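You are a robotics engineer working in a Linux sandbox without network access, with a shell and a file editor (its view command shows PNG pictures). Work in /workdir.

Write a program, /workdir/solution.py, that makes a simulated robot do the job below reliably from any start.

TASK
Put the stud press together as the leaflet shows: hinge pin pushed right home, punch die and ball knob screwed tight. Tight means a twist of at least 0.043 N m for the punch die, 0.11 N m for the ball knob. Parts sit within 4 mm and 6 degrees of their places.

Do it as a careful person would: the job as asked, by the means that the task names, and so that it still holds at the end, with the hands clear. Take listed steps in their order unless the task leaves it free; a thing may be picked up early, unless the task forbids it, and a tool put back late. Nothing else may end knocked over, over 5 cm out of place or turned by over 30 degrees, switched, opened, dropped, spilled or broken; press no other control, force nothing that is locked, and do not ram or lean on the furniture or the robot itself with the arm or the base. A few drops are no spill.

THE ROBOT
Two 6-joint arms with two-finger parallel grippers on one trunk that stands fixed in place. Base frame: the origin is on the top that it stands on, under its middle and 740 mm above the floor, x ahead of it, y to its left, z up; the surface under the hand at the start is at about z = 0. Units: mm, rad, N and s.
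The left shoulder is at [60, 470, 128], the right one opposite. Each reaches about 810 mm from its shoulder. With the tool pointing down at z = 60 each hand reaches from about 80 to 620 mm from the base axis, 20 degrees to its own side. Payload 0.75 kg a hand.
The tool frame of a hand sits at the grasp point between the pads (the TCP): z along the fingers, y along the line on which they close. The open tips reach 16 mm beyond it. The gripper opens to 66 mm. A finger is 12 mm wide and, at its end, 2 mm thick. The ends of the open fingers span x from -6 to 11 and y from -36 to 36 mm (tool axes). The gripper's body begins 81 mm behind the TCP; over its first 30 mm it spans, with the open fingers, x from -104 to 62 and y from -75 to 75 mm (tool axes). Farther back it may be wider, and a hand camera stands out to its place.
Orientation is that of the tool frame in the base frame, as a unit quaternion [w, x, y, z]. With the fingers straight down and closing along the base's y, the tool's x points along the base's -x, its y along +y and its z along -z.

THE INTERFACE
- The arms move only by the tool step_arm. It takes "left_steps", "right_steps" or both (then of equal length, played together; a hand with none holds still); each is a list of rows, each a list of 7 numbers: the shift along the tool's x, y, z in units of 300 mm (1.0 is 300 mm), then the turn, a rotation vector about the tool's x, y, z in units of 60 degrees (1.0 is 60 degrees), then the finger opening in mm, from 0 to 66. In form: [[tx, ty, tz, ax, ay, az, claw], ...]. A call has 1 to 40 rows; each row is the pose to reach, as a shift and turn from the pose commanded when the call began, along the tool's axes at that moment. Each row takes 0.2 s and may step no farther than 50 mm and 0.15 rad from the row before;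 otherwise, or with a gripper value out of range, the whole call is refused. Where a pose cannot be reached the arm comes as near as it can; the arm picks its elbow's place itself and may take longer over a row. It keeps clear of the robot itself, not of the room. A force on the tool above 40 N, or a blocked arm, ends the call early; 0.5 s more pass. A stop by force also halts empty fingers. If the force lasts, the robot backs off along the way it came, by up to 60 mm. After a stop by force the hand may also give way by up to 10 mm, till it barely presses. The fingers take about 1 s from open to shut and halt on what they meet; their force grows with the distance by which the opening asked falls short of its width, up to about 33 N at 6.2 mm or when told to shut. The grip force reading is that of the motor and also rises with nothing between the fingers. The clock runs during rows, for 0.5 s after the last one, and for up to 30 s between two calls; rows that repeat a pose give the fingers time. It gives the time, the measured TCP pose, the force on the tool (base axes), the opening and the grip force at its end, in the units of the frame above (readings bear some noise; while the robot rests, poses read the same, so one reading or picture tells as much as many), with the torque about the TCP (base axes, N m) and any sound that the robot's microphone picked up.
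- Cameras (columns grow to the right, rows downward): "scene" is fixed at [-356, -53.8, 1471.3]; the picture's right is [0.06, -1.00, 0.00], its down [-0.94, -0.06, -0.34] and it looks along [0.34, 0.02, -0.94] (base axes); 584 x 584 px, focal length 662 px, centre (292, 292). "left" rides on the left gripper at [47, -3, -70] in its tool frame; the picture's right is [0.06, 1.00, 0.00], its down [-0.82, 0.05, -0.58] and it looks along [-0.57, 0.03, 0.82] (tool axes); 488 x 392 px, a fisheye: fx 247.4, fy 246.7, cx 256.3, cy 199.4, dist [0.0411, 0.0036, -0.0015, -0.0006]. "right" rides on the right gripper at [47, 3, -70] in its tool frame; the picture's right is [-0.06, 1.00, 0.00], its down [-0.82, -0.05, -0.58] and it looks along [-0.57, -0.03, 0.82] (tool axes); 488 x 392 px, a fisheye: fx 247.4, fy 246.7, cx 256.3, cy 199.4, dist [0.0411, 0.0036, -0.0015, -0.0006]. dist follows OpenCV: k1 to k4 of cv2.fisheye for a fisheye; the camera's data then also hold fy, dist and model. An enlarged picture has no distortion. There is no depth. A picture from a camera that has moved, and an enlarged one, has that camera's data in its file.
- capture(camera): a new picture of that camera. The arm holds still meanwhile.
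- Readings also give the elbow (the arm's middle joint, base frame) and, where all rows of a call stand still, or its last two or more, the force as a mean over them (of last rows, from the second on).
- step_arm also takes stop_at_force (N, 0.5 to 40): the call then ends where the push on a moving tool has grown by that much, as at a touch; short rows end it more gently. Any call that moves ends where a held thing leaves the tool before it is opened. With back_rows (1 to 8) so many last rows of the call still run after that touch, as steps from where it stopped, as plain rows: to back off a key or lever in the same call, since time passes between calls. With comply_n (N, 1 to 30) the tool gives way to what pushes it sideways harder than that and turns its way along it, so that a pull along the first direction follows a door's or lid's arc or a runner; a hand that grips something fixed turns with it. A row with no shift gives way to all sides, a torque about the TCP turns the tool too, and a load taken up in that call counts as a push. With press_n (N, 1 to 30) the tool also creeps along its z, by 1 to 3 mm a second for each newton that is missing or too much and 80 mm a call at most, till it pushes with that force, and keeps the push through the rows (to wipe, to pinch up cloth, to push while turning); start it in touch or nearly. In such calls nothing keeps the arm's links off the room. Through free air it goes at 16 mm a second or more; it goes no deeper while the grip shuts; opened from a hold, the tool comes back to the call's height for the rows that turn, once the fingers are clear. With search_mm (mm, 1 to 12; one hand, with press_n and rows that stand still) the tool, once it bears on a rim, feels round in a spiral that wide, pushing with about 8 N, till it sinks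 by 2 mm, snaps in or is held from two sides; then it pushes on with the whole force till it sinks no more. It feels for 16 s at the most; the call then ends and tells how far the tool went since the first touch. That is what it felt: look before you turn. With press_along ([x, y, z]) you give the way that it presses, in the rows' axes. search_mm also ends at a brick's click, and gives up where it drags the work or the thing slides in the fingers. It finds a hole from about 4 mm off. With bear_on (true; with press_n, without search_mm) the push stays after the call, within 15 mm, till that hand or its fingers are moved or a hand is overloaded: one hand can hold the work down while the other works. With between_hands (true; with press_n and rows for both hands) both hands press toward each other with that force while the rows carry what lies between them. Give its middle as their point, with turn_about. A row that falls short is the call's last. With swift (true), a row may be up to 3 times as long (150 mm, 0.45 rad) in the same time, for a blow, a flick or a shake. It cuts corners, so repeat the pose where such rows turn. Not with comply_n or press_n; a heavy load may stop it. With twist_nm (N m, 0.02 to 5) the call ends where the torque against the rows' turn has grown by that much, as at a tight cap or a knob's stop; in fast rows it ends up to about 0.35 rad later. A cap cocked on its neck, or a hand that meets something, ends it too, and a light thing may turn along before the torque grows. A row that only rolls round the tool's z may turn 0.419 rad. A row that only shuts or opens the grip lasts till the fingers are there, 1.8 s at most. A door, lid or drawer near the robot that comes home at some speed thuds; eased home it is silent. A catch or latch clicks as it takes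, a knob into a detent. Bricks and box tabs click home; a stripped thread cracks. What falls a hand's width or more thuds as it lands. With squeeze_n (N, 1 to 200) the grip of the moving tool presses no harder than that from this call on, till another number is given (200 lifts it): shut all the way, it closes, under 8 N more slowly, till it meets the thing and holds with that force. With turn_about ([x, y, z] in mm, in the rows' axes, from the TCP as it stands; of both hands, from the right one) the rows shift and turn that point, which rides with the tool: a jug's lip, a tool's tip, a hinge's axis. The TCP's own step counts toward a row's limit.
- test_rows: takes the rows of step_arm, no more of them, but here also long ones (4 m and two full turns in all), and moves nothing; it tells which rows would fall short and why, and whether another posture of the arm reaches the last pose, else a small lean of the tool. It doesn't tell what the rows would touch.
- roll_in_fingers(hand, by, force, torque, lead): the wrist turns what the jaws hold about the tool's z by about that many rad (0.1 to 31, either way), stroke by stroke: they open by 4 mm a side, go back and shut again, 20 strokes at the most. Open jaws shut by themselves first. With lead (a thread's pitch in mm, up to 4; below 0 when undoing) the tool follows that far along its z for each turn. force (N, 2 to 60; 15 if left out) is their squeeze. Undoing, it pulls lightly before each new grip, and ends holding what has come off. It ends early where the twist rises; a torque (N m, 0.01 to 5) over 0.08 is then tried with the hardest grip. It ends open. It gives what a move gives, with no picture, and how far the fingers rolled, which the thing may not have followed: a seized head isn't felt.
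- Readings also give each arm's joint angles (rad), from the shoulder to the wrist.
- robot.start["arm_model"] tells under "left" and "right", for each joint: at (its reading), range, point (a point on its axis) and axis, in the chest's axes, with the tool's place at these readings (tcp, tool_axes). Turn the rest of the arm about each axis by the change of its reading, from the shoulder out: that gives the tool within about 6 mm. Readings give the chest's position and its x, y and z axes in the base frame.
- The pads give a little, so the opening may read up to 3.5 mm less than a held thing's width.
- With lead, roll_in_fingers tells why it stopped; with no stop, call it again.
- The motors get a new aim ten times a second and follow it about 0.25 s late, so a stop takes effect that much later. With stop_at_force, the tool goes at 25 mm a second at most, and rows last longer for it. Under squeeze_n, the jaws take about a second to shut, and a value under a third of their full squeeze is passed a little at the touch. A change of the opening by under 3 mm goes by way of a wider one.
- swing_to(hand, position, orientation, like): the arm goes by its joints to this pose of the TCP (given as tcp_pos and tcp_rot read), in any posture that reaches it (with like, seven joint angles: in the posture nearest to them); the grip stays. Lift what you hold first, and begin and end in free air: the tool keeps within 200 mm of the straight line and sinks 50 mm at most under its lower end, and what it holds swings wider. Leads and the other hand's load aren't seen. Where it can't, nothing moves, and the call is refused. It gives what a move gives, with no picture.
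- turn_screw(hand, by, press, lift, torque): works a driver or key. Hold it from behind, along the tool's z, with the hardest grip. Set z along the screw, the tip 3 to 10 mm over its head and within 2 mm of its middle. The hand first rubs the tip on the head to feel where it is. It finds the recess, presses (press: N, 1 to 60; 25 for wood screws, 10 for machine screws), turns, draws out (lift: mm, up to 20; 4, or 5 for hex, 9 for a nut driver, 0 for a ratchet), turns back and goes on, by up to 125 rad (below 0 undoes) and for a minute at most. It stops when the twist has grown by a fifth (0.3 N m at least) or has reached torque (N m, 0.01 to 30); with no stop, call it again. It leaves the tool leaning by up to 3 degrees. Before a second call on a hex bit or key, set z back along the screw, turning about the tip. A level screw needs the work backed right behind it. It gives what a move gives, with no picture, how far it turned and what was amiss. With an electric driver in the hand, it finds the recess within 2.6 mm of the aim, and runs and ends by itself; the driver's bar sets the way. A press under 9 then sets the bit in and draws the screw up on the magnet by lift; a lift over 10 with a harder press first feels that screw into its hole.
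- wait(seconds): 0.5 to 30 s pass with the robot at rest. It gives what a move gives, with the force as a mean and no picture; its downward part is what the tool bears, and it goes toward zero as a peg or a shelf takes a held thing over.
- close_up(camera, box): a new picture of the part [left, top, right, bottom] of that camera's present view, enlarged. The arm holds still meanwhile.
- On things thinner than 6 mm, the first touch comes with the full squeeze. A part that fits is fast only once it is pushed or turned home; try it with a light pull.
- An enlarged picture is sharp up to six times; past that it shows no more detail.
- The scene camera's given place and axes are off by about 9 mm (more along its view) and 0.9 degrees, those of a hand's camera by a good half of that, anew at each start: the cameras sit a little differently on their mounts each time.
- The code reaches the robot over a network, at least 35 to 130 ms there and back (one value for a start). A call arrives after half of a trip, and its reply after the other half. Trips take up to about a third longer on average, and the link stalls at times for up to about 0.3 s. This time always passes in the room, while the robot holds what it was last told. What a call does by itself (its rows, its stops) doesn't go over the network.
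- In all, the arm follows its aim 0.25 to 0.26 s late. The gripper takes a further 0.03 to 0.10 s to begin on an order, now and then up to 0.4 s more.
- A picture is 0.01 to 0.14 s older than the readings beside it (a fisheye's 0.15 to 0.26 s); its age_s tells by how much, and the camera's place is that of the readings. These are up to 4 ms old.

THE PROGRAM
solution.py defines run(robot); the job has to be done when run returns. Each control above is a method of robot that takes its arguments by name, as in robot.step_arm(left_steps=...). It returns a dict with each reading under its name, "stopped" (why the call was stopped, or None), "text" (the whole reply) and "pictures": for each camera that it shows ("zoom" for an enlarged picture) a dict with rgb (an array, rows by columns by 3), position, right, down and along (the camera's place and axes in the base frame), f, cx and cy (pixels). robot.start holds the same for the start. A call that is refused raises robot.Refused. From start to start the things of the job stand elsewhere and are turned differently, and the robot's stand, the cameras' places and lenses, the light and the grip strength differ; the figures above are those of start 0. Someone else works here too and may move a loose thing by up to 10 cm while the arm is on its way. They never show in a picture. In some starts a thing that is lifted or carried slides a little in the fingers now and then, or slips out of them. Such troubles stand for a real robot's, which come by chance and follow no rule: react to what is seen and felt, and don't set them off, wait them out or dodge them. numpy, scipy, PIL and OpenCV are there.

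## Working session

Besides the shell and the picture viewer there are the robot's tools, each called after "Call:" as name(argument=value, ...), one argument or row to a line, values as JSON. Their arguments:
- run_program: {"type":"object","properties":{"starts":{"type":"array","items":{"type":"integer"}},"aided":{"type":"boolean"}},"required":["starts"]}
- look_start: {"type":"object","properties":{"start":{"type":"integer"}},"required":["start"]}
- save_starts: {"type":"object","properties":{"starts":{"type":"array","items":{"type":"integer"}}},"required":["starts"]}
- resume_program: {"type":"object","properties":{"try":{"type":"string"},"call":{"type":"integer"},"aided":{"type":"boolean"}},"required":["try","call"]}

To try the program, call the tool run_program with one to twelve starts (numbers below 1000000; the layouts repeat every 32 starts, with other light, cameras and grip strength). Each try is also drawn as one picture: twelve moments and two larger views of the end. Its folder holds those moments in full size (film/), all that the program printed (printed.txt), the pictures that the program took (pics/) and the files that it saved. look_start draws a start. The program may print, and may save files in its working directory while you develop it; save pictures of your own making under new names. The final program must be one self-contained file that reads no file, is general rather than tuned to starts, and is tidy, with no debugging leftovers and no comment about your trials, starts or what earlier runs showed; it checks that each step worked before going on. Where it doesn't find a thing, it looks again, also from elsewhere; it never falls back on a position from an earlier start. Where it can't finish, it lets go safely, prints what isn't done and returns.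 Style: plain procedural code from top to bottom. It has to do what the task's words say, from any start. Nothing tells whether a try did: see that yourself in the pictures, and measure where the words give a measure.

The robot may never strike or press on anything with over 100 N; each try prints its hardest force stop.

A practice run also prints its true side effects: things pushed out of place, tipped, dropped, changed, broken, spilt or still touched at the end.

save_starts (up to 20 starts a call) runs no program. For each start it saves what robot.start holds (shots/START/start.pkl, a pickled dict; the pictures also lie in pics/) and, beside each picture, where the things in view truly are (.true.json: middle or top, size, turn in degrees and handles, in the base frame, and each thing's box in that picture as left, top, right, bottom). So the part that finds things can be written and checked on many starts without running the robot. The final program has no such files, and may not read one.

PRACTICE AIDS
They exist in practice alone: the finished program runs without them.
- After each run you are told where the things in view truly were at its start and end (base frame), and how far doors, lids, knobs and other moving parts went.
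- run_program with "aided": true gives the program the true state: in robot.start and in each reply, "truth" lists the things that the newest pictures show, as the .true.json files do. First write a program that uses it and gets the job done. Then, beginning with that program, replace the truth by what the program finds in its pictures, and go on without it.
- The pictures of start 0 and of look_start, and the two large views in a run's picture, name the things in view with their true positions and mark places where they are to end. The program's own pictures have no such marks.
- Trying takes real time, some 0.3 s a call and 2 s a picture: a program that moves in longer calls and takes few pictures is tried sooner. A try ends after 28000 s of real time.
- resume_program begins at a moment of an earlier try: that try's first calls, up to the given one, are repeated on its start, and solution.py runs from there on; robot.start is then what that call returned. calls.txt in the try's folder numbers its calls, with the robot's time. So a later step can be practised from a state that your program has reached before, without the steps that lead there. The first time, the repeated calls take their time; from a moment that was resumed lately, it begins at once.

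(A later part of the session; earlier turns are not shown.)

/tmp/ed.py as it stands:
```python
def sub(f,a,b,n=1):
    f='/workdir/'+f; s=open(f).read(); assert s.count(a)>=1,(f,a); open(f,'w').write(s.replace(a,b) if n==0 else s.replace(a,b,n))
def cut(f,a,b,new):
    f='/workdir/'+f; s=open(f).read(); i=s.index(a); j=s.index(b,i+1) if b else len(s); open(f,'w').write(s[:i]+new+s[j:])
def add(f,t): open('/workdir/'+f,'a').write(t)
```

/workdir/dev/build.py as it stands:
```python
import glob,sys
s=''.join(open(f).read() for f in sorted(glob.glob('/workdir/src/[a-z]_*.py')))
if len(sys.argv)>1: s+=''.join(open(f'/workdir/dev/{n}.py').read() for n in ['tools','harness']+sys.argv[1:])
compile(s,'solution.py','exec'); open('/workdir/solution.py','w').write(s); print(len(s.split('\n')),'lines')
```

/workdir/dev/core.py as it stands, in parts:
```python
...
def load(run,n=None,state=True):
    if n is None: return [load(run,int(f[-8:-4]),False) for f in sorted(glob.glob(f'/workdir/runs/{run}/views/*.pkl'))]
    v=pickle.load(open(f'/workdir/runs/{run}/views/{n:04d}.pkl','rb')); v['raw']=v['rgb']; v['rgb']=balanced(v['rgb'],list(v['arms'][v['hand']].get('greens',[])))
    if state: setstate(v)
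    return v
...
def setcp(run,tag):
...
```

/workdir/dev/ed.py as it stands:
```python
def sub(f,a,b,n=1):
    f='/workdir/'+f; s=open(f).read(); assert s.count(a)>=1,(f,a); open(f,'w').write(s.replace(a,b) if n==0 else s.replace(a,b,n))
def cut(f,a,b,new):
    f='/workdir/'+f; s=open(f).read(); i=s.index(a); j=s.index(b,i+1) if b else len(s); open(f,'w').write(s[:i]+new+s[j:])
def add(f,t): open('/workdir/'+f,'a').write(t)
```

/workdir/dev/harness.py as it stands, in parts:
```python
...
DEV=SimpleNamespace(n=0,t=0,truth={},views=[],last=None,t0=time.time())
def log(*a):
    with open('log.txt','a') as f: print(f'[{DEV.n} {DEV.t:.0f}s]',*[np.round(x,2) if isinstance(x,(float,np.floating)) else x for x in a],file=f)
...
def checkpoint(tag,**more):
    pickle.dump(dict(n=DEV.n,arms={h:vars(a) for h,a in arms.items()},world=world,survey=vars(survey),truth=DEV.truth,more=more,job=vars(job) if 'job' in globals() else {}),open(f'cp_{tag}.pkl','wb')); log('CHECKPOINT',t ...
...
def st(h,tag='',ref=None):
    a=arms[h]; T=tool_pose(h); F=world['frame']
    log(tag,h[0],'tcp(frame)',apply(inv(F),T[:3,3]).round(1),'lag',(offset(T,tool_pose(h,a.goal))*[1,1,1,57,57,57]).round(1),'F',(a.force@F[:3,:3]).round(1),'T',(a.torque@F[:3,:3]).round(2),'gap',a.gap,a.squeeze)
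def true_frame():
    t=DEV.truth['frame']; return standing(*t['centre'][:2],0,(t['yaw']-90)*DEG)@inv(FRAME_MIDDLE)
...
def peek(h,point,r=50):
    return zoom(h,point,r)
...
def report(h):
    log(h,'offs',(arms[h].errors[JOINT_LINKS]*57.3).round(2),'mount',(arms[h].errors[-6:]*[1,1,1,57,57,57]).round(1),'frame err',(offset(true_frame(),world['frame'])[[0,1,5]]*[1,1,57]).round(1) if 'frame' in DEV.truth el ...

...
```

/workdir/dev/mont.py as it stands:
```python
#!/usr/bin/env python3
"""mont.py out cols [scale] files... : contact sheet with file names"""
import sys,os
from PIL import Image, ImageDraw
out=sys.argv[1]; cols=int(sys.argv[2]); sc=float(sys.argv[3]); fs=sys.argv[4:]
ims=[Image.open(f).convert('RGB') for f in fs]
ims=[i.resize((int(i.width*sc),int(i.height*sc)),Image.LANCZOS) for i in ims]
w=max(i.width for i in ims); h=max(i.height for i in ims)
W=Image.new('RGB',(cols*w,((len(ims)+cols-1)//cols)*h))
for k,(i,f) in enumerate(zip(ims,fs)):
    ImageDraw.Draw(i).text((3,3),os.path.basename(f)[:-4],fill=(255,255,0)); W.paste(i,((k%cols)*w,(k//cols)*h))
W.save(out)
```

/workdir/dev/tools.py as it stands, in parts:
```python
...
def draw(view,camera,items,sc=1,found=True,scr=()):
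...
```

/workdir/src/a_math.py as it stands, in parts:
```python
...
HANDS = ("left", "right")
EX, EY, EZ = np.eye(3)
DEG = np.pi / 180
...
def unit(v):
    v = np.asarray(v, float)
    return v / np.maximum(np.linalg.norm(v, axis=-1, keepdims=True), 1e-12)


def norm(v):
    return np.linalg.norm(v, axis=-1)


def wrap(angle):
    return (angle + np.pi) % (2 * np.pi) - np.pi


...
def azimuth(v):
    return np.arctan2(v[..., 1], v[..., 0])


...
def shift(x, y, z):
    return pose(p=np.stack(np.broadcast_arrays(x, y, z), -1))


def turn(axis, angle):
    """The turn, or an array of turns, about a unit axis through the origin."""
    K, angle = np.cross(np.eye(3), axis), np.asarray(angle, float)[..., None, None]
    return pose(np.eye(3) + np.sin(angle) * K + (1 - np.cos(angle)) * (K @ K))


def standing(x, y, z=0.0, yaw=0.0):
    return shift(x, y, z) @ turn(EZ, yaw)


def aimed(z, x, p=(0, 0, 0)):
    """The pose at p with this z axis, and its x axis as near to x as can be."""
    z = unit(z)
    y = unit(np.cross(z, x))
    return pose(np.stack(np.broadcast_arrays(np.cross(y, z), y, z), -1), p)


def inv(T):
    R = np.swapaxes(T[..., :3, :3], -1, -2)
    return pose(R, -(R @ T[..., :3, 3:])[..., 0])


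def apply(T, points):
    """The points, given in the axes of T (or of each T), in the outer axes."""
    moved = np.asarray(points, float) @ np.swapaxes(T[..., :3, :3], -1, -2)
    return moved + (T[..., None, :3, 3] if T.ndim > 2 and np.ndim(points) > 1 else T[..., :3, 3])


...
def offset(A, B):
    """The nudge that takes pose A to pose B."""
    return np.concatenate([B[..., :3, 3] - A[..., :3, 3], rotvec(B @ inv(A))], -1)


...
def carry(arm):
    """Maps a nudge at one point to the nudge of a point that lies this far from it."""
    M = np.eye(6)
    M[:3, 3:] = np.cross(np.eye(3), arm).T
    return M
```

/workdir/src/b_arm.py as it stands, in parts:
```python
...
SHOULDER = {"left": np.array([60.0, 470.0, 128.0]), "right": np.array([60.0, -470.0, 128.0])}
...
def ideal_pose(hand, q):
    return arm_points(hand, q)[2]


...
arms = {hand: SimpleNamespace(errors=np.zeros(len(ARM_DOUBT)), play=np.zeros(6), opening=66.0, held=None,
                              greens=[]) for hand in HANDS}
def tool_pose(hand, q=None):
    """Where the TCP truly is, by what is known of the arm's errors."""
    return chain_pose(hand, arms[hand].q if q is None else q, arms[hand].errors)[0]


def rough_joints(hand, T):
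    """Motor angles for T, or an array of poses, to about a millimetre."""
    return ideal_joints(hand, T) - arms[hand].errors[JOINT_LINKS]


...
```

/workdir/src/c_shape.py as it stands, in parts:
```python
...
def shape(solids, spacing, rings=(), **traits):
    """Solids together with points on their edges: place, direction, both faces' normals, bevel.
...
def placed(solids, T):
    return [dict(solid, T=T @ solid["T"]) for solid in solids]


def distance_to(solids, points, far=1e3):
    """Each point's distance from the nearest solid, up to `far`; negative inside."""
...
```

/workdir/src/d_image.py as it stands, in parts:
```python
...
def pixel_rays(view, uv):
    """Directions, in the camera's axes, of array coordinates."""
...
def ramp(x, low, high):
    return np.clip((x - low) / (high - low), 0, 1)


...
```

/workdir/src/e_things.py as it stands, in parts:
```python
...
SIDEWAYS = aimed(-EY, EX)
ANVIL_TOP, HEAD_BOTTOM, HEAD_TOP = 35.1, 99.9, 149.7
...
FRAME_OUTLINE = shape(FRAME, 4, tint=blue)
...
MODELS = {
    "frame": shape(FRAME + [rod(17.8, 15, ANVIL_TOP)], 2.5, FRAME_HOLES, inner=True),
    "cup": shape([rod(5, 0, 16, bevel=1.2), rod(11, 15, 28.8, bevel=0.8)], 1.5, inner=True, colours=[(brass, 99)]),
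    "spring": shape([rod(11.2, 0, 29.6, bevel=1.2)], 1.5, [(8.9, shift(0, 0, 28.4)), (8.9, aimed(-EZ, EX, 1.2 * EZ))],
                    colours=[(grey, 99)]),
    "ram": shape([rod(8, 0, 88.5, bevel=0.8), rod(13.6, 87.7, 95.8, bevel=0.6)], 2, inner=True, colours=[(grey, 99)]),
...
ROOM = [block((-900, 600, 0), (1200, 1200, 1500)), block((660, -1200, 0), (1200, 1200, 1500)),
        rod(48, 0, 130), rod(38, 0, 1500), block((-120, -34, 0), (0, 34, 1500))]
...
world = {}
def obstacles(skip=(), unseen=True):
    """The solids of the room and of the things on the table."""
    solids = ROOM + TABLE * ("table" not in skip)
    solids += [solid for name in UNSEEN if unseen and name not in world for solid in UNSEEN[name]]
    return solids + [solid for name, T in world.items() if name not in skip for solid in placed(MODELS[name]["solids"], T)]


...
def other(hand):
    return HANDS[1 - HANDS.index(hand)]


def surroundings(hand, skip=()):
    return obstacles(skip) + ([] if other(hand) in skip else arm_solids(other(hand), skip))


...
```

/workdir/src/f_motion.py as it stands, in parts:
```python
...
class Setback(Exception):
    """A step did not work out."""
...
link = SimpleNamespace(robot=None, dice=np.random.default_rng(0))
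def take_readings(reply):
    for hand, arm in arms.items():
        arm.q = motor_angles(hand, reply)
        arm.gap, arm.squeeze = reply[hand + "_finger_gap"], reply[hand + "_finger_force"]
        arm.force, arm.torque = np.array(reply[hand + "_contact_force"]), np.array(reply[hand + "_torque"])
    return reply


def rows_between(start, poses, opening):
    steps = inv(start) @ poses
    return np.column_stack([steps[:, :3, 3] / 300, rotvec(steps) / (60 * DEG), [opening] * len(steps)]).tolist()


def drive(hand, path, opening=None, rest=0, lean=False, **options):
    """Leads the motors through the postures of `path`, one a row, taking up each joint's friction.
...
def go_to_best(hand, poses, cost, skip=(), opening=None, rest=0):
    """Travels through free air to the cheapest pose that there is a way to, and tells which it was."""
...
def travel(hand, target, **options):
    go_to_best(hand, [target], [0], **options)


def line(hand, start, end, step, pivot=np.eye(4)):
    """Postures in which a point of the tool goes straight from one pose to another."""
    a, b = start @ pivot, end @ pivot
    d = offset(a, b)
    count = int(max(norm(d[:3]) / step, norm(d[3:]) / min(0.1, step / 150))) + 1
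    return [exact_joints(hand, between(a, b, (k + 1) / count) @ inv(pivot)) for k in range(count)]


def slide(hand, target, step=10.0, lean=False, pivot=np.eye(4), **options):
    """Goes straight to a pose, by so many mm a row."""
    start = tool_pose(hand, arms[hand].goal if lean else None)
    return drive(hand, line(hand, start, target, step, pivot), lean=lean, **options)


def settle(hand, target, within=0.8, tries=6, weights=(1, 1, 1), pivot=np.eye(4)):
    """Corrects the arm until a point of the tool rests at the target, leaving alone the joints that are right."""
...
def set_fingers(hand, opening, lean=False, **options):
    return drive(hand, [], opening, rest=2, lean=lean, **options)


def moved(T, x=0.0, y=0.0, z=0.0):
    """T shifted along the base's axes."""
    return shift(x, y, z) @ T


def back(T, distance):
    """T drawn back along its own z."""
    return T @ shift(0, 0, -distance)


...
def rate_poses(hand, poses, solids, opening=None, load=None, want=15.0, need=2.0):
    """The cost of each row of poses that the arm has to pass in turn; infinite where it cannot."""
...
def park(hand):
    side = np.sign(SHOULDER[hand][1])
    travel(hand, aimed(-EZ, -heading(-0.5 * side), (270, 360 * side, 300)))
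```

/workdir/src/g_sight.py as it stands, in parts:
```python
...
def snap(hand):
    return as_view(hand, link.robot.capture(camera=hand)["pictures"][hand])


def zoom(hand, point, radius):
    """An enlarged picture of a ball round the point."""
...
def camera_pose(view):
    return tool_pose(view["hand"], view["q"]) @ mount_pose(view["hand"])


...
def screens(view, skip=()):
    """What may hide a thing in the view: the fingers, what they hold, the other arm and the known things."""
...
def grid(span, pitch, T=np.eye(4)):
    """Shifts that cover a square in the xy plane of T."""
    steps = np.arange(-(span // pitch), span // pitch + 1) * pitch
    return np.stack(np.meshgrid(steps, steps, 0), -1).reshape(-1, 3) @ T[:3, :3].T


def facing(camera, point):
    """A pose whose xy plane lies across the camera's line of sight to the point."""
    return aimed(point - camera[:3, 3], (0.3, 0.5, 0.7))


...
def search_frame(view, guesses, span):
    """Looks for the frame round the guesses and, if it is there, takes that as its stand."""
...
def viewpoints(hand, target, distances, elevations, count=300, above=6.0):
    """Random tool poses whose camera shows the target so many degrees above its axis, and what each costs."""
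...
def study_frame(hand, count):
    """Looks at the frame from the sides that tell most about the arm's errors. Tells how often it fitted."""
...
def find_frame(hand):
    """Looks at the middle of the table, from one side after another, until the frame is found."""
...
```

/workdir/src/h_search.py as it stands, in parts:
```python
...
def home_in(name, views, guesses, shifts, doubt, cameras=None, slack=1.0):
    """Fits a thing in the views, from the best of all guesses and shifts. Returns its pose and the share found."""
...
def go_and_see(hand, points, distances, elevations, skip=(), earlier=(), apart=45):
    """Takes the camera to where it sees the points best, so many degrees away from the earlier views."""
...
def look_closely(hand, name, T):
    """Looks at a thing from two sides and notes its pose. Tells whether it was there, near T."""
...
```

```bash
cd /workdir
cat > src/i_hold.py <<'EOF'


# ---------------------------------------------------------------- taking and holding

SPINS = turn(EZ, np.arange(0, 360, 10) * DEG)


def round_grasps(height, leans, short):
    """Tool poses in a round part's axes: at that height on its axis, leaning from it by each angle.

    A lean above 0 has the camera on the upper side. The TCP stays `short` mm before the axis.
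    """
    return shift(0, 0, height) @ turn(EY, np.pi + np.asarray(leans) * DEG) @ shift(0, 0, -short)


def approach(tools):
    """Each tool pose with the poses that lead up to it."""
    return np.stack([tools, back(tools, 20), back(tools, 45)], 1)


def choose_grasp(hand, name, grasps, opening, width, place, ways=(0,), skip=(), spins=SPINS):
    """The tool pose in which to take a part, so that it can also be brought to its place.

    `place` is where the part has to go, from each of the `ways` (mm along its axis).
    """
    solids, later = surroundings(hand, [name]), obstacles([name, *skip])
    best, best_cost = None, np.inf
    for grasp in grasps:
        tools = world[name] @ spins @ grasp
        cost = rate_poses(hand, approach(tools), solids, opening, want=8, need=0.5)
        if cost.min() < best_cost:
            tools_there = place @ spins[:, None] @ shift(0, 0, np.array(ways)) @ grasp
            cost += rate_poses(hand, tools_there, later, width + 8, want=8, need=0.5).min()
        if cost.min() < best_cost:
            best, best_cost = tools[cost.argmin()], cost.min()
    return best, best_cost


def reach_in(hand, tool):
    """Brings the open fingers from just before a tool pose to it."""
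    slide(hand, back(tool, 8), 10)
    settle(hand, back(tool, 8), 1.2, 3)
    slide(hand, tool, 4)
    settle(hand, tool, 1.0, 3)


def take(hand, name, tool, opening):
    """Closes the fingers on a part at this tool pose, after a last look at it."""
    arm, model, T = arms[hand], MODELS[name], world[name]
    travel(hand, back(tool, 45), opening=opening)
    settle(hand, back(tool, 45), 2.5, 2)
    view = zoom(hand, apply(T, model["middle"]), model["radius"] + 12)
    seen, share = home_in(name, [view], [T], grid(4, 1), np.diag([3, 3, 0.5, 0.004, 0.004, 0.03]) ** 2, slack=0.3)
    if share < 0.45:
        del world[name]
        raise Setback(f"the {name} is not where it was")
    tool, world[name] = seen @ inv(T) @ tool, seen
    reach_in(hand, tool)
    before = tool_pose(hand)
    drive(hand, [], 0, rest=1)
    arm.held, arm.grip = name, inv(before) @ world.pop(name)
    arm.grip[1, 3] = 0


def held_pose(hand):
    return tool_pose(hand) @ arms[hand].grip


def anchored(view, name):
    """The camera's pose as the edges of a known thing in the view tell it, and the share of them found."""
    camera, T = camera_pose(view), world[name]
    aim = apply(camera, 100 * pixel_rays(view, np.array(view["rgb"].shape[1::-1]) / 2))
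    middle = tool_pose(view["hand"], view["q"])[:3, 3]
    doubt = carry(T[:3, 3] - middle) @ np.diag([2.0] * 3 + [0.004] * 3) ** 2 @ carry(T[:3, 3] - middle).T
    seen, share = home_in(name, [view], [T], grid(4, 0.8, facing(camera, aim)), doubt, slack=0.01)
    return T @ inv(seen) @ camera, share


def gauge(hand, views, anchor):
    """Measures in the views where the held part is, against a thing that stands fast. Tells the share found."""
    arm, tool = arms[hand], tool_pose(hand)
    cameras, shares = zip(*(anchored(view, anchor) for view in views))
    axes = carry(tool[:3, :3] @ arm.grip[:3, 3]) @ np.kron(np.eye(2), tool[:3, :3])
    doubt = axes @ np.diag([2.5, 1.5, 2.5, 0.02, 0.1, 0.02]) ** 2 @ axes.T
    pivot = tool @ shift(0, 0, 8)
    guesses = pivot @ turn(EY, np.array([0, -5, 5]) * DEG) @ inv(pivot) @ tool @ arm.grip
    shifts = np.vstack([grid(4, 1.3, tool @ SIDEWAYS) + y * tool[:3, 1] for y in (-1.3, 0, 1.3)])
    T, share = home_in(arm.held, views, guesses, shifts, doubt, list(cameras), slack=0.15)
    arm.grip = inv(tool) @ T
    return share, shares


def tool_for(hand, place, gap=0.0):
    """The tool pose that has the held round part at its place, drawn back along its axis by the gap."""
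    T = aimed(place[:3, 2], held_pose(hand)[:3, 0], place[:3, 3])
    return T @ shift(0, 0, gap) @ inv(arms[hand].grip)


def bring(hand, place, gap, ways, skip=()):
    """Carries the held round part to a gap before its place, spun so that the hand has room along the `ways`."""
    arm = arms[hand]
    tools = place @ SPINS[:, None] @ shift(0, 0, np.array([gap, *ways])) @ inv(arm.grip)
    cost = rate_poses(hand, tools, surroundings(hand, skip), arm.gap + 8, want=10, need=0)
    go_to_best(hand, tools[:, 0], cost)


def let_go(hand, opening):
    """Takes the strain off the arm, opens the fingers and draws them back."""
    arm = arms[hand]
    slide(hand, tool_pose(hand), 5, lean=True)
    if arm.held:
        world[arm.held], arm.held = held_pose(hand), None
    set_fingers(hand, opening)
    slide(hand, back(tool_pose(hand), 40), 8)
EOF
cat > src/j_frame.py <<'EOF'


# ---------------------------------------------------------------- setting the frame to rights

# The frame is too heavy to lift. It is slid to where both hands reach all of it, and turned about its pivot.
WORK_YAW, WORK_SPOT = -50 * DEG, np.array([180.0, 15.0, 0.0])
PIVOT = shift(-48, 0, 0)
SPANNER_PLAY = 51 * DEG


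def footprint(yaws):
    """Points on the rim of the frame's foot, from its pivot, at each of the yaws."""
    rim = FRAME_OUTLINE["edges"][:, :3]
    return apply(turn(EZ, yaws) @ inv(PIVOT), rim[rim[:, 2] < 5][::3] * (1, 1, 0) + 6 * EZ).reshape(-1, 3)


def plan_frame():
    """Where the frame's pivot should go, by what angle to turn it there, and the loose parts in the way."""
    here, yaw = (world["frame"] @ PIVOT)[:3, 3], azimuth(world["frame"][:3, 0])
    loose = [name for name in ("ram", "punch", "pin", "knob") if name in world]
    fixed = obstacles(["frame", "table", *loose])
    short, plans = wrap(WORK_YAW - yaw), []
    for angle in (short, short - 2 * np.pi * np.sign(short)):
        swept = footprint(yaw + np.linspace(0, angle, int(abs(angle) / 0.15) + 2))
        for spot_ in [here, *(WORK_SPOT + grid(50, 10))]:
            way = [footprint(yaw) + here + (spot_ - here) * share for share in (0.3, 0.6)]
            points = np.vstack([swept + spot_] + way * (norm(spot_ - here) > 0))
            cost = 60 * ramp(distance_to(fixed, swept + spot_, 25).min(), 22, -8) ** 2 + 1.5 * abs(angle)
            cost += 8 * (norm(spot_ - WORK_SPOT) / 40) ** 2 + 0.05 * norm(spot_ - here) + 4 * (norm(spot_ - here) > 0)
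            blocking = [name for name in loose
                        if distance_to(placed(MODELS[name]["solids"], world[name]), points, 20).min() < 16]
            plans.append((cost + 12 * len(blocking), spot_, angle, blocking, points))
    return min(plans, key=lambda plan_: plan_[0])[1:]


def refind_frame(hand, guess):
    """Finds the frame again near the guess, after it has moved."""
    guesses = guess @ PIVOT @ turn(EZ, np.arange(-32, 33, 8) * DEG) @ inv(PIVOT)
    for _ in range(3):
        world["frame"] = guess
        go_to_best(hand, *viewpoints(hand, apply(guess, (-40, 0, 100)), (260, 320), (25, 55)), rest=2)
        del world["frame"]
        if search_frame(snap(hand), guesses, 40):
            return
    find_frame(hand)


def turn_frame(angle):
    """Turns the frame on the spot, with the open fingers as a spanner across its arm."""
    pivot = world["frame"] @ PIVOT
    hand = min(HANDS, key=lambda side: norm(SHOULDER[side] - pivot[:3, 3]))
    roll = angle + np.sign(angle) * SPANNER_PLAY
    tools = pivot @ shift(0, 0, 147) @ turn(EZ, np.array([0, np.pi])) @ turn(EX, np.pi)
    ends = rough_joints(hand, tools)[:, 5, None] - [0, roll]
    tool = tools[go_to_best(hand, back(tools, 45), np.abs(ends).max(1), opening=66)]
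    settle(hand, back(tool, 45), 2, 3)
    slide(hand, tool, 10)
    for part in np.linspace(0, roll, int(abs(roll) / 0.9) + 2)[1:]:
        sunk = tool[2, 3] + tool_pose(hand, arms[hand].goal)[2, 3] - tool_pose(hand)[2, 3]
        slide(hand, moved(tool, z=max(sunk - tool[2, 3], -10)) @ turn(EZ, -part), 15, lean=True)
    slide(hand, tool_pose(hand) @ turn(EZ, np.sign(angle) * (SPANNER_PLAY - 0.05)), 15)
    guess = standing(*tool_pose(hand)[:2, 3], 0, azimuth(pivot[:3, 0]) + angle) @ inv(PIVOT)
    slide(hand, back(tool_pose(hand), 45), 10)
    refind_frame(hand, guess)
    park(hand)


def drag_frame(way):
    """Slides the frame by its anvil, low enough not to tip it."""
    tools = (world["frame"] @ SPINS[:, None] @ round_grasps(27, [-45, -55], 9)).reshape(-1, 4, 4)
    costs = {}
    for hand in HANDS:
        costs[hand] = rate_poses(hand, approach(tools), surroundings(hand), 56, want=8, need=0.5)
        costs[hand] += rate_poses(hand, approach(moved(tools, *way)), surroundings(hand, ["frame"]), 56, need=3)
        costs[hand] += 0.2 * np.abs(tools[:, :3, 1] @ way)
    hand = min(HANDS, key=lambda side: costs[side].min())
    tool = tools[go_to_best(hand, back(tools, 45), costs[hand], opening=56)]
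    settle(hand, back(tool, 45), 2.5, 2)
    reach_in(hand, tool)
    drive(hand, [], 0, rest=1)
    start = aim = tool_pose(hand)
    for _ in range(10):
        left = way - (tool_pose(hand) - start)[:3, 3] * (1, 1, 0)
        if norm(left) < 6 or norm((aim - tool_pose(hand))[:3, 3]) > 70 or arms[hand].gap < 30:
            break
        aim = moved(aim, *unit(left) * min(norm(left) + 4, 20))
        if slide(hand, aim, 5, lean=True)["stopped"]:
            break
    gone = (tool_pose(hand) - start)[:3, 3] * (1, 1, 0)
    guess = moved(world["frame"] @ turn(EZ, 0.0075 * gone @ world["frame"][:3, 1]), *gone)
    let_go(hand, 56)
    refind_frame(hand, guess)
    park(hand)


def set_frame():
    """Brings the frame to its working stand."""
    for _ in range(8):
        spot_, angle, blocking, _ = plan_frame()
        way = spot_ - (world["frame"] @ PIVOT)[:3, 3]
        if blocking:
            raise Setback(f"in the way: {blocking}")
        elif norm(way) > 14:
            drag_frame(way)
        elif abs(angle) > 7 * DEG:
            turn_frame(np.clip(angle, -1.8, 1.8))
        else:
            return
EOF
python3 - <<'EOF'
exec(open('/workdir/dev/core.py').read())
for s in (1,3,12,14):
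    setcp(f'016_start{s}','seen'); t=time.time(); p=plan_frame(); print(s,(world['frame']@PIVOT)[:2,3],p[0],p[1]/DEG,p[2],time.time()-t)
EOF
```

```text
Traceback (most recent call last):
  File "<stdin>", line 3, in <module>
  File "/workdir/src/j_frame.py", line 27, in plan_frame
    points = np.vstack([swept + spot_] + way * (norm(spot_ - here) > 0))
                                         ~~~~^~~~~~~~~~~~~~~~~~~~~~~~~~
TypeError: can't multiply sequence by non-int of type 'numpy.bool'
```

```bash
cd /workdir && sed -i 's/ + way \* (norm(spot_ - here) > 0))/ + way)/' src/j_frame.py && python3 - <<'EOF'
exec(open('/workdir/dev/core.py').read())
for s in (1,3,12,14):
    setcp(f'016_start{s}','seen'); t=time.time(); p=plan_frame(); print(s,(world['frame']@PIVOT)[:2,3],p[0],p[1]/DEG,p[2],time.time()-t)
EOF
```

```text
1 [193.76 -29.81] [180.  15.   0.] 128.01568016267947 ['pin'] 0.5559611320495605
3 [240.07 -18.07] [180.  25.   0.] 133.24936470503508 ['pin'] 0.5937867164611816
12 [217.96  49.38] [180.  25.   0.] -47.120297719837026 [] 0.5880467891693115
14 [175.18  40.09] [190.  15.   0.] -55.25816333819653 [] 0.557166337966919
```

```bash
cd /workdir && python3 - <<'EOF'
exec(open('/workdir/dev/ed.py').read())
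cut('src/i_hold.py','def anchored','def gauge','''def anchored(view, name):
    """The camera's pose as the edges of a known thing in the view tell it, and the share of them found."""
    camera, T = camera_pose(view), world[name]
    aim = apply(camera, pixel_rays(view, np.array(view["rgb"].shape[1::-1]) / 2))
    doubt = np.diag([2.0] * 3 + [0.003] * 3) ** 2
    seen, share = home_in(name, [view], [T], grid(4, 0.8, facing(camera, aim)), doubt, slack=0.01)
    return T @ inv(seen) @ camera, share


''')
add('src/i_hold.py','''

def line_up(hand, place, gap, mouth, anchor="frame", radius=38):
    """Holds the part a gap before its place, as both hands' cameras see it. `mouth` is where it goes in."""
    arm, watcher = arms[hand], other(hand)
    settle(hand, tool_for(hand, place, gap), 1.5, 3, pivot=arm.grip)
    own = dict(hand=hand, q=arm.q)
    points = mouth + np.outer([2, 6, 12, 20], place[:3, 2])
    go_and_see(watcher, points, (130, 190), (5, 35), [arm.held], [own], 80)
    for _ in range(3):
        views = [zoom(side, points[1], radius) for side in (hand, watcher)]
        gauge(hand, views, anchor)
        target = tool_for(hand, place, gap)
        miss = offset(held_pose(hand), target @ arm.grip)
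        settle(hand, target, 0.5, 5, 1 - 0.7 * np.abs(place[:3, 2]), arm.grip)
        if norm(miss[:3]) < 2.5 and norm(miss[3:]) < 0.04:
            return
''')
add('dev/harness.py','''
_home_in=home_in
def home_in(name,views,guesses,shifts,doubt,cameras=None,slack=1.0):
    T,sh=_home_in(name,views,guesses,shifts,doubt,cameras,slack)
    if len(views)<=2:
        log('     fit',name,[v['n'] for v in views],round(float(sh),2),'moved',(offset(guesses[0],T)*[1,1,1,57,57,57]).round(1))
        os.makedirs('fits',exist_ok=True)
        for v,c in zip(views,cameras or [camera_pose(v) for v in views]): cv2.imwrite(f'fits/{v["n"]:04d}_{name}.png',draw(v,c,[(MODELS[name],T)],1,scr=screens(v,[name])))
    return T,sh
def rel(*names):
    link.robot.capture(camera='scene'); F=true_frame(); t=DEV.truth
    log('   TRUE frame',t['frame']['centre'],t['frame']['yaw']-90,t['frame']['tilt'],[(n,apply(inv(F),t[n]['centre']).round(1).tolist(),t[n]['yaw'],t[n]['tilt']) for n in names if n in t])
def hp(h,tag=''):
    T=inv(world['frame'])@held_pose(h); a=arms[h]; F=world['frame']
    log(tag,a.held,'at',T[:3,3].round(2),'axis',T[:3,2].round(3),'lag',(offset(tool_pose(h),tool_pose(h,a.goal))[:3]@F[:3,:3]).round(1),'F',(a.force@F[:3,:3]).round(1),'gap',a.gap)
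''')
EOF
cat > dev/exp8.py <<'EOF'
def run(robot):
    start(robot,'/workdir/runs/016_start12/cp_seen.pkl'); 
    set_frame(); rel(); 
    for h in HANDS: study_frame(h,1); report(h)
    park('right'); checkpoint('frame'); h='left'
    place=world['frame']@shift(0,0,ANVIL_TOP-15)
    log(look_closely(h,'cup',world['cup']))
    tool,c=choose_grasp(h,'cup',round_grasps(24.5,[-50,-55],11),36,22,place,(0,22)); log(c)
    take(h,'cup',tool,36); st(h,'took')
    slide(h,moved(tool_pose(h),z=32),5); rel('cup')
    bring(h,place,22,[0]); hp(h,'brought')
    line_up(h,place,20,apply(world['frame'],ANVIL_TOP*EZ)); hp(h,'lined'); rel('cup'); checkpoint('cupline')
    for g in (16,12,6,0,-3):
        slide(h,tool_for(h,place,g),2,lean=g<16); hp(h,f'gap {g}')
    rel('cup'); let_go(h,36); rel('cup'); peek('right',place[:3,3]+15*EZ,40); checkpoint('cup')
EOF
python3 dev/build.py exp8
```

```text
1802 lines
```

Call:
resume_program(
  try="016_start12",
  call=64,
  aided=true,
)

```text
start 12: the program ran to its end; ended at 335 s after 78 calls; force stops 0; side effects: none; picture: runs/022_start12/film.png
truly, at the start (base frame, mm): stud press frame middle [230.0, 49.0, 105.0], turned 88.0 degrees; cup die middle [159.0, 269.0, 46.0], turned -92.0 degrees; return spring middle [156.0, 199.0, 61.0], turned -92.0 degrees; ram middle [2.0, 270.0, 48.0], turned -70.0 degrees; press lever middle [191.0, -204.0, 23.0], turned -67.0 degrees; hinge pin middle [202.0, 157.0, 16.0], turned -75.0 degrees; punch die middle [7.0, 183.0, 15.0], turned 9.0 degrees; ball knob middle [-15.0, -192.0, 16.0], turned 115.0 degrees; die tray middle [172.0, 233.0, 29.0], turned -92.0 degrees; stud press leaflet middle [460.0, 14.0, 133.0], turned -89.0 degrees; lever tray middle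 [179.0, -198.0, 9.0], turned -85.0 degrees
truly, at the end (base frame, mm): stud press frame middle [195.0, 33.0, 105.0], turned 41.0 degrees; cup die middle [221.0, 1.0, 50.0], turned 72.0 degrees; return spring middle [155.0, 199.0, 61.0], turned -92.0 degrees; ram middle [2.0, 270.0, 48.0], turned -70.0 degrees; press lever middle [191.0, -204.0, 23.0], turned -67.0 degrees; hinge pin middle [201.0, 158.0, 16.0], turned -75.0 degrees; punch die middle [7.0, 183.0, 15.0], turned 9.0 degrees; ball knob middle [-15.0, -192.0, 16.0], turned 115.0 degrees; lever tray middle [179.0, -198.0, 9.0], turned -85.0 degrees; stud press leaflet middle [460.0, 14.0, 133.0], turned -89.0 degrees; die tray middle [170.0, 234.0, 29.0], turned -92.0 degrees
```

```bash
cd /workdir && cat > dev/last.sh <<'EOF'
#!/bin/bash
# last.sh [n fits] [cols] [width]: log + montage of last fits of newest run
R=${R:-$(ls -d /workdir/runs/* | tail -1)}; echo $R; cut -c1-${3:-260} $R/log.txt | tail -${T:-70}
[ "${1:-0}" != 0 ] && python3 /workdir/dev/mont.py /tmp/m.png ${2:-4} 0.85 $(ls $R/fits/*.png | tail -$1)
EOF
dev/last.sh 8
```

```text
/workdir/runs/022_start12
[83 220s] search_frame (True, 0.81)
[94 254s] search_frame (True, 0.91)
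[96 258s]    TRUE frame [195.0, 33.0, 105.0] -49.0 0 []
[98 263s] left offs [-0.22  0.21 -0.   -0.03 -0.75 -1.54] mount [-2.   5.7 -1.8  0.1  0.  -0.1] frame err [-0.1 -0.8 -1. ] [(0.86, 1.5), (0.9, 1.6), (0.89, 1.0), (0.86, 0.4), (0.91, 0.2), (0.88, 0.4), (0.93, 0.5), (0.81, 0.7), (0.91, 2.4), (0.9, 1.1)]
[100 270s] right offs [-1.97 -0.34  0.77  3.72  1.23 -3.39] mount [ 10.2  -5.1 -10.6   0.2   0.1  -0. ] frame err [-0.2 -0.8 -1. ] [(0.92, 2.1), (0.67, 7.4), (0.94, 0.8), (0.93, 0.5), (0.92, 0.3), (0.95, 0.4)]
[101 276s] CHECKPOINT frame call 101 real 91
[105 282s]      fit cup [103, 105] 0.89 moved [-1.3  0.4  0.3 -0.2  0.1 -0.1]
[105 282s] look_closely ('cup', np.True_)
[105 282s] True
[105 282s] 22.0
[108 288s]      fit cup [108] 0.81 moved [-1.7 -1.  -0.3  0.   0.1 -0. ]
[115 296s] took l tcp(frame) [-240.   116.2   63.5] lag [-0.2  0.2 -0.1  0.  -0.1  0.3] F [ 2.2 -2.1 13.8] T [0.22 0.21 0.17] gap 20.8 20.6
[117 298s]    TRUE frame [195.0, 33.0, 105.0] -49.0 0 [('cup', [-239.5, 126.1, 72.0], -91.0, 1)]
[119 311s] brought cup at [-1.42 -2.19 34.9 ] axis [0.02 0.   1.  ] lag [0.7 2.1 7.3] F [11.2 -1.  -2. ] gap 20.8
[125 319s]      fit frame [124] 0.61 moved [ 1.4 -0.7 -0.3  0.   0.   0.1]
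[125 319s]      fit frame [125] 0.7 moved [-0.   2.  -0.1 -0.   0.1  0.2]
[125 319s]      fit cup [124, 125] 0.66 moved [-2.4 -0.7  0.3  0.1  1.3  0. ]
[130 323s]      fit frame [129] 0.58 moved [ 1.4 -0.6 -0.3  0.   0.   0.1]
[130 323s]      fit frame [130] 0.71 moved [-0.3  1.9 -0.1 -0.1  0.1  0.2]
[130 323s]      fit cup [129, 130] 0.64 moved [-0.3 -0.2 -0.1 -0.2 -0.5  0. ]
[130 323s] lined cup at [ 0.01 -0.15 39.19] axis [-0.01 -0.    1.  ] lag [-0.1 -0.2 -0.3] F [ 7.6 -0.1 -3.8] gap 20.5
[131 323s]    TRUE frame [195.0, 33.0, 105.0] -49.0 0 [('cup', [0.5, -0.4, 54.0], 69.0, 1)]
[131 323s] CHECKPOINT cupline call 131 real 155
[132 324s] gap 16 cup at [ 1.47 -0.1  39.86] axis [-0.01 -0.    1.  ] lag [-1.1  0.1 -3.8] F [-2.7  0.2 -1.3] gap 20.5
[133 326s] gap 12 cup at [ 2.82 -0.45 39.09] axis [-0.02 -0.    1.  ] lag [-2.3  0.5 -7. ] F [ 1.5 -0.4  3. ] gap 20.5
[134 327s] gap 6 cup at [ 2.81 -0.72 34.73] axis [-0.01  0.01  1.  ] lag [-2.3  0.4 -8.6] F [2.6 1.7 5.8] gap 20.5
[135 329s] gap 0 cup at [ 3.79 -1.75 35.01] axis [-0.02  0.02  1.  ] lag [ -3.2   1.2 -14.8] F [1.1 1.3 9.8] gap 20.5
[136 330s] gap -3 cup at [ 4.36 -1.86 35.23] axis [-0.02  0.02  1.  ] lag [ -3.6   1.1 -17.9] F [ 2.4  1.9 13. ] gap 20.5
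[137 330s]    TRUE frame [195.0, 33.0, 105.0] -49.0 0 [('cup', [4.0, -0.8, 50.0], 71.0, 2)]
[141 335s]    TRUE frame [195.0, 33.0, 105.0] -49.0 0 [('cup', [6.2, -1.4, 50.0], 72.0, 0)]
[142 335s] CHECKPOINT cup call 142 real 169
```

View /tmp/m.png

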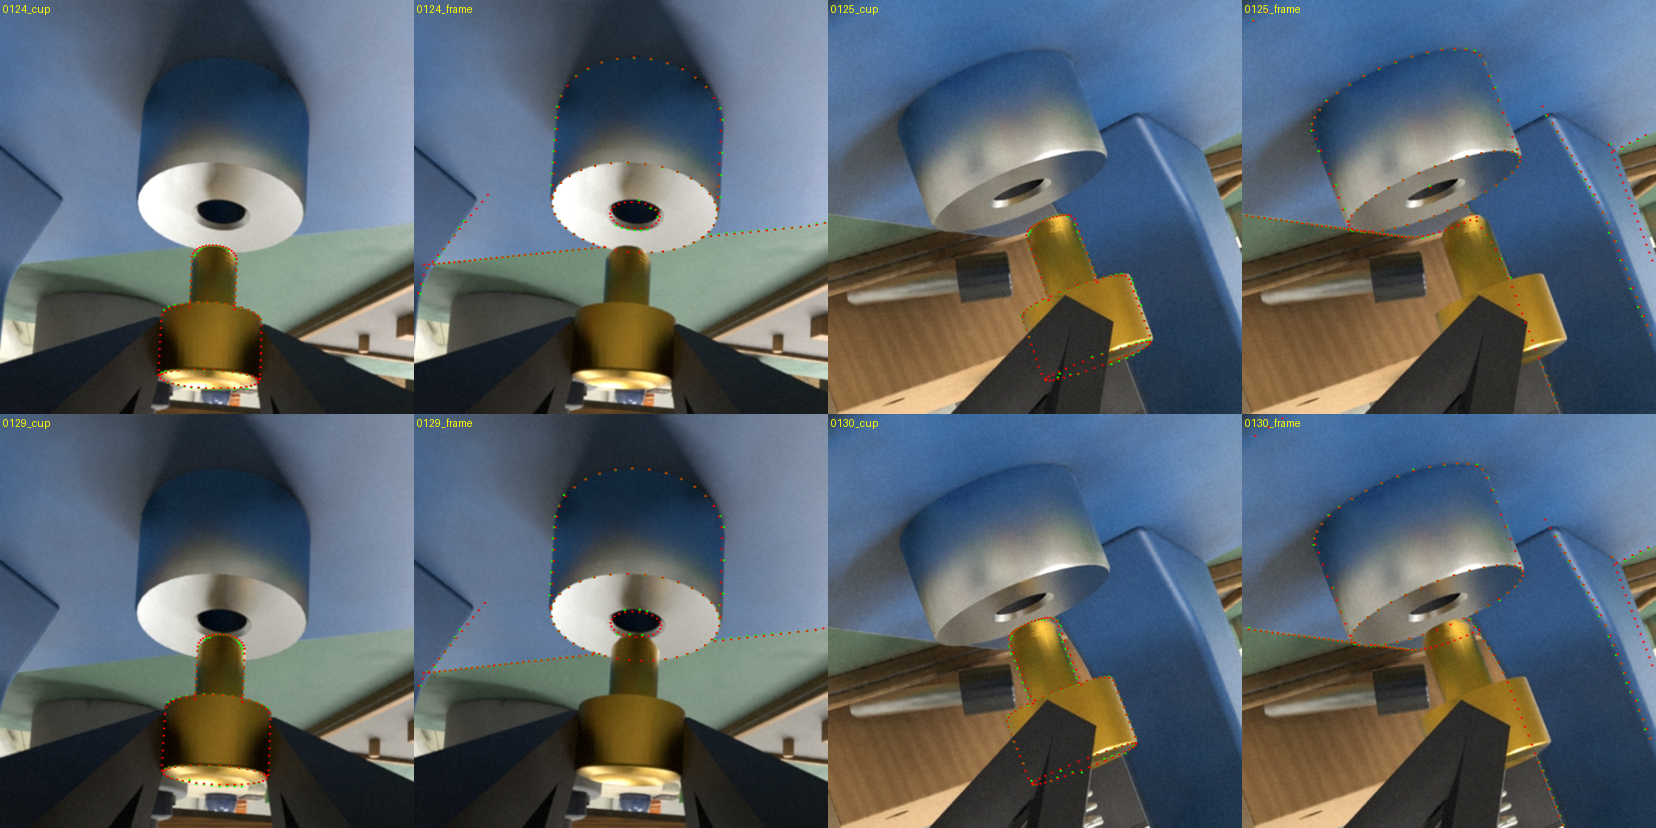

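```bash
cd /workdir && cat > dev/exp9.py <<'EOF'
def raw(h,qs):
    a=arms[h]; P=ideal_pose(h,np.array([a.cmd]+list(qs))); a.cmd=qs[-1]
    take_readings(link.robot.step_arm(**{h+'_steps':rows_between(P[0],P[1:],a.opening)}))
def loop(h,tag):
    a=arms[h]; a.cmd=a.q.copy(); q0=a.q.copy(); out=[]; S=np.array([1,-1,1,1,-1,1.])
    for d in [4]*7+[-4]*12+[0,0]+[4]*10+[-30,30,-30,10,10,10,-10,-10,-10]:
        raw(h,[a.cmd+d*1e-3*S]); out.append((DEV.t,*(a.cmd-q0)*1e3*S,*(a.q-q0)*1e3*S))
    log(tag,q0); np.save(tag,np.array(out))
def run(robot):
    start(robot,'/workdir/runs/022_start12/cp_cupline.pkl'); h='left'
    slide(h,moved(tool_pose(h),z=15),4); slide(h,back(tool_pose(h),60),8); loop(h,'a')
    park(h); loop(h,'b'); park('right'); loop('right','c')
EOF
python3 dev/build.py exp9
```

```text
1799 lines
```

Call:
resume_program(
  try="022_start12",
  call=67,
)

```text
start 12: the program ran to its end; ended at 307 s after 124 calls; force stops 0; side effects: none; picture: runs/023_start12/film.png
truly, at the start (base frame, mm): stud press frame middle [230.0, 49.0, 105.0], turned 88.0 degrees; cup die middle [159.0, 269.0, 46.0], turned -92.0 degrees; return spring middle [156.0, 199.0, 61.0], turned -92.0 degrees; ram middle [2.0, 270.0, 48.0], turned -70.0 degrees; press lever middle [191.0, -204.0, 23.0], turned -67.0 degrees; hinge pin middle [202.0, 157.0, 16.0], turned -75.0 degrees; punch die middle [7.0, 183.0, 15.0], turned 9.0 degrees; ball knob middle [-15.0, -192.0, 16.0], turned 115.0 degrees; die tray middle [172.0, 233.0, 29.0], turned -92.0 degrees; stud press leaflet middle [460.0, 14.0, 133.0], turned -89.0 degrees; lever tray middle [179.0, -198.0, 9.0], turned -85.0 degrees
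truly, at the end (base frame, mm): stud press frame middle [231.0, 55.0, 105.0], turned 92.0 degrees; cup die middle [159.0, 269.0, 46.0], turned -92.0 degrees; return spring middle [156.0, 199.0, 61.0], turned -92.0 degrees; ram middle [2.0, 270.0, 48.0], turned -70.0 degrees; press lever middle [191.0, -204.0, 23.0], turned -67.0 degrees; hinge pin middle [202.0, 157.0, 16.0], turned -75.0 degrees; punch die middle [7.0, 183.0, 15.0], turned 9.0 degrees; ball knob middle [-15.0, -192.0, 16.0], turned 115.0 degrees; die tray middle [172.0, 233.0, 29.0], turned -92.0 degrees; lever tray middle [179.0, -198.0, 9.0], turned -85.0 degrees; stud press leaflet middle [460.0, 14.0, 133.0], turned -89.0 degrees
```

```bash
cd /workdir && dev/last.sh; head -3 runs/022_start12/calls.txt; tail -3 runs/022_start12/calls.txt;  head -3 runs/023_start12/calls.txt; wc -l runs/023_start12/calls.txt
```

```text
/workdir/runs/023_start12
[133 199s]    > step_arm {} stopped in row 5 (left hand): the held thing left the tool; the commanded pose is now the measured one ['stopped in row 5 (left hand): the held thing left the tool; the commanded pose is now the measured one']
[173 233s] a [-0.68  0.43  1.85 -1.13  1.12  2.18]
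[214 272s] b [-0.47 -0.38  1.72 -0.02  1.82  0.06]
[255 307s] c [ 0.52 -0.37  1.69 -0.07  1.79  0.05]
1 1.8 s step_arm
2 5.3 s step_arm
3 5.4 s capture
140 334.6 s step_arm
141 334.7 s capture
142 334.8 s close_up
1 1.8 s step_arm
2 5.3 s step_arm
3 5.4 s capture
191 runs/023_start12/calls.txt
```

```bash
cd /workdir && cat > dev/plot.py <<'EOF'
import numpy as np,cv2,sys
W=np.full((300*len(sys.argv[1:]),1800,3),255,np.uint8)
for r,f in enumerate(sys.argv[1:]):
    d=np.load(f)
    for j in range(6):
        o=np.array([j*300+150,r*300+150]); P=lambda a,b:tuple(np.int32(o+4*np.array([a,-b])))
        for g in range(-30,31,10): cv2.line(W,P(g,-35),P(g,35),(220,220,220)); cv2.line(W,P(-35,g),P(35,g),(220,220,220))
        pts=[(0,0)]+list(zip(d[:,1+j],d[:,7+j]))
        for k in range(len(pts)-1): c=(255,0,0) if k<31 else (0,0,255); cv2.line(W,P(*pts[k]),P(*pts[k+1]),c); cv2.circle(W,P(*pts[k+1]),2,c,-1)
cv2.imwrite('/tmp/m.png',W)
EOF
python3 dev/plot.py runs/023_start12/[abc].npy
```

```text
(no output)
```

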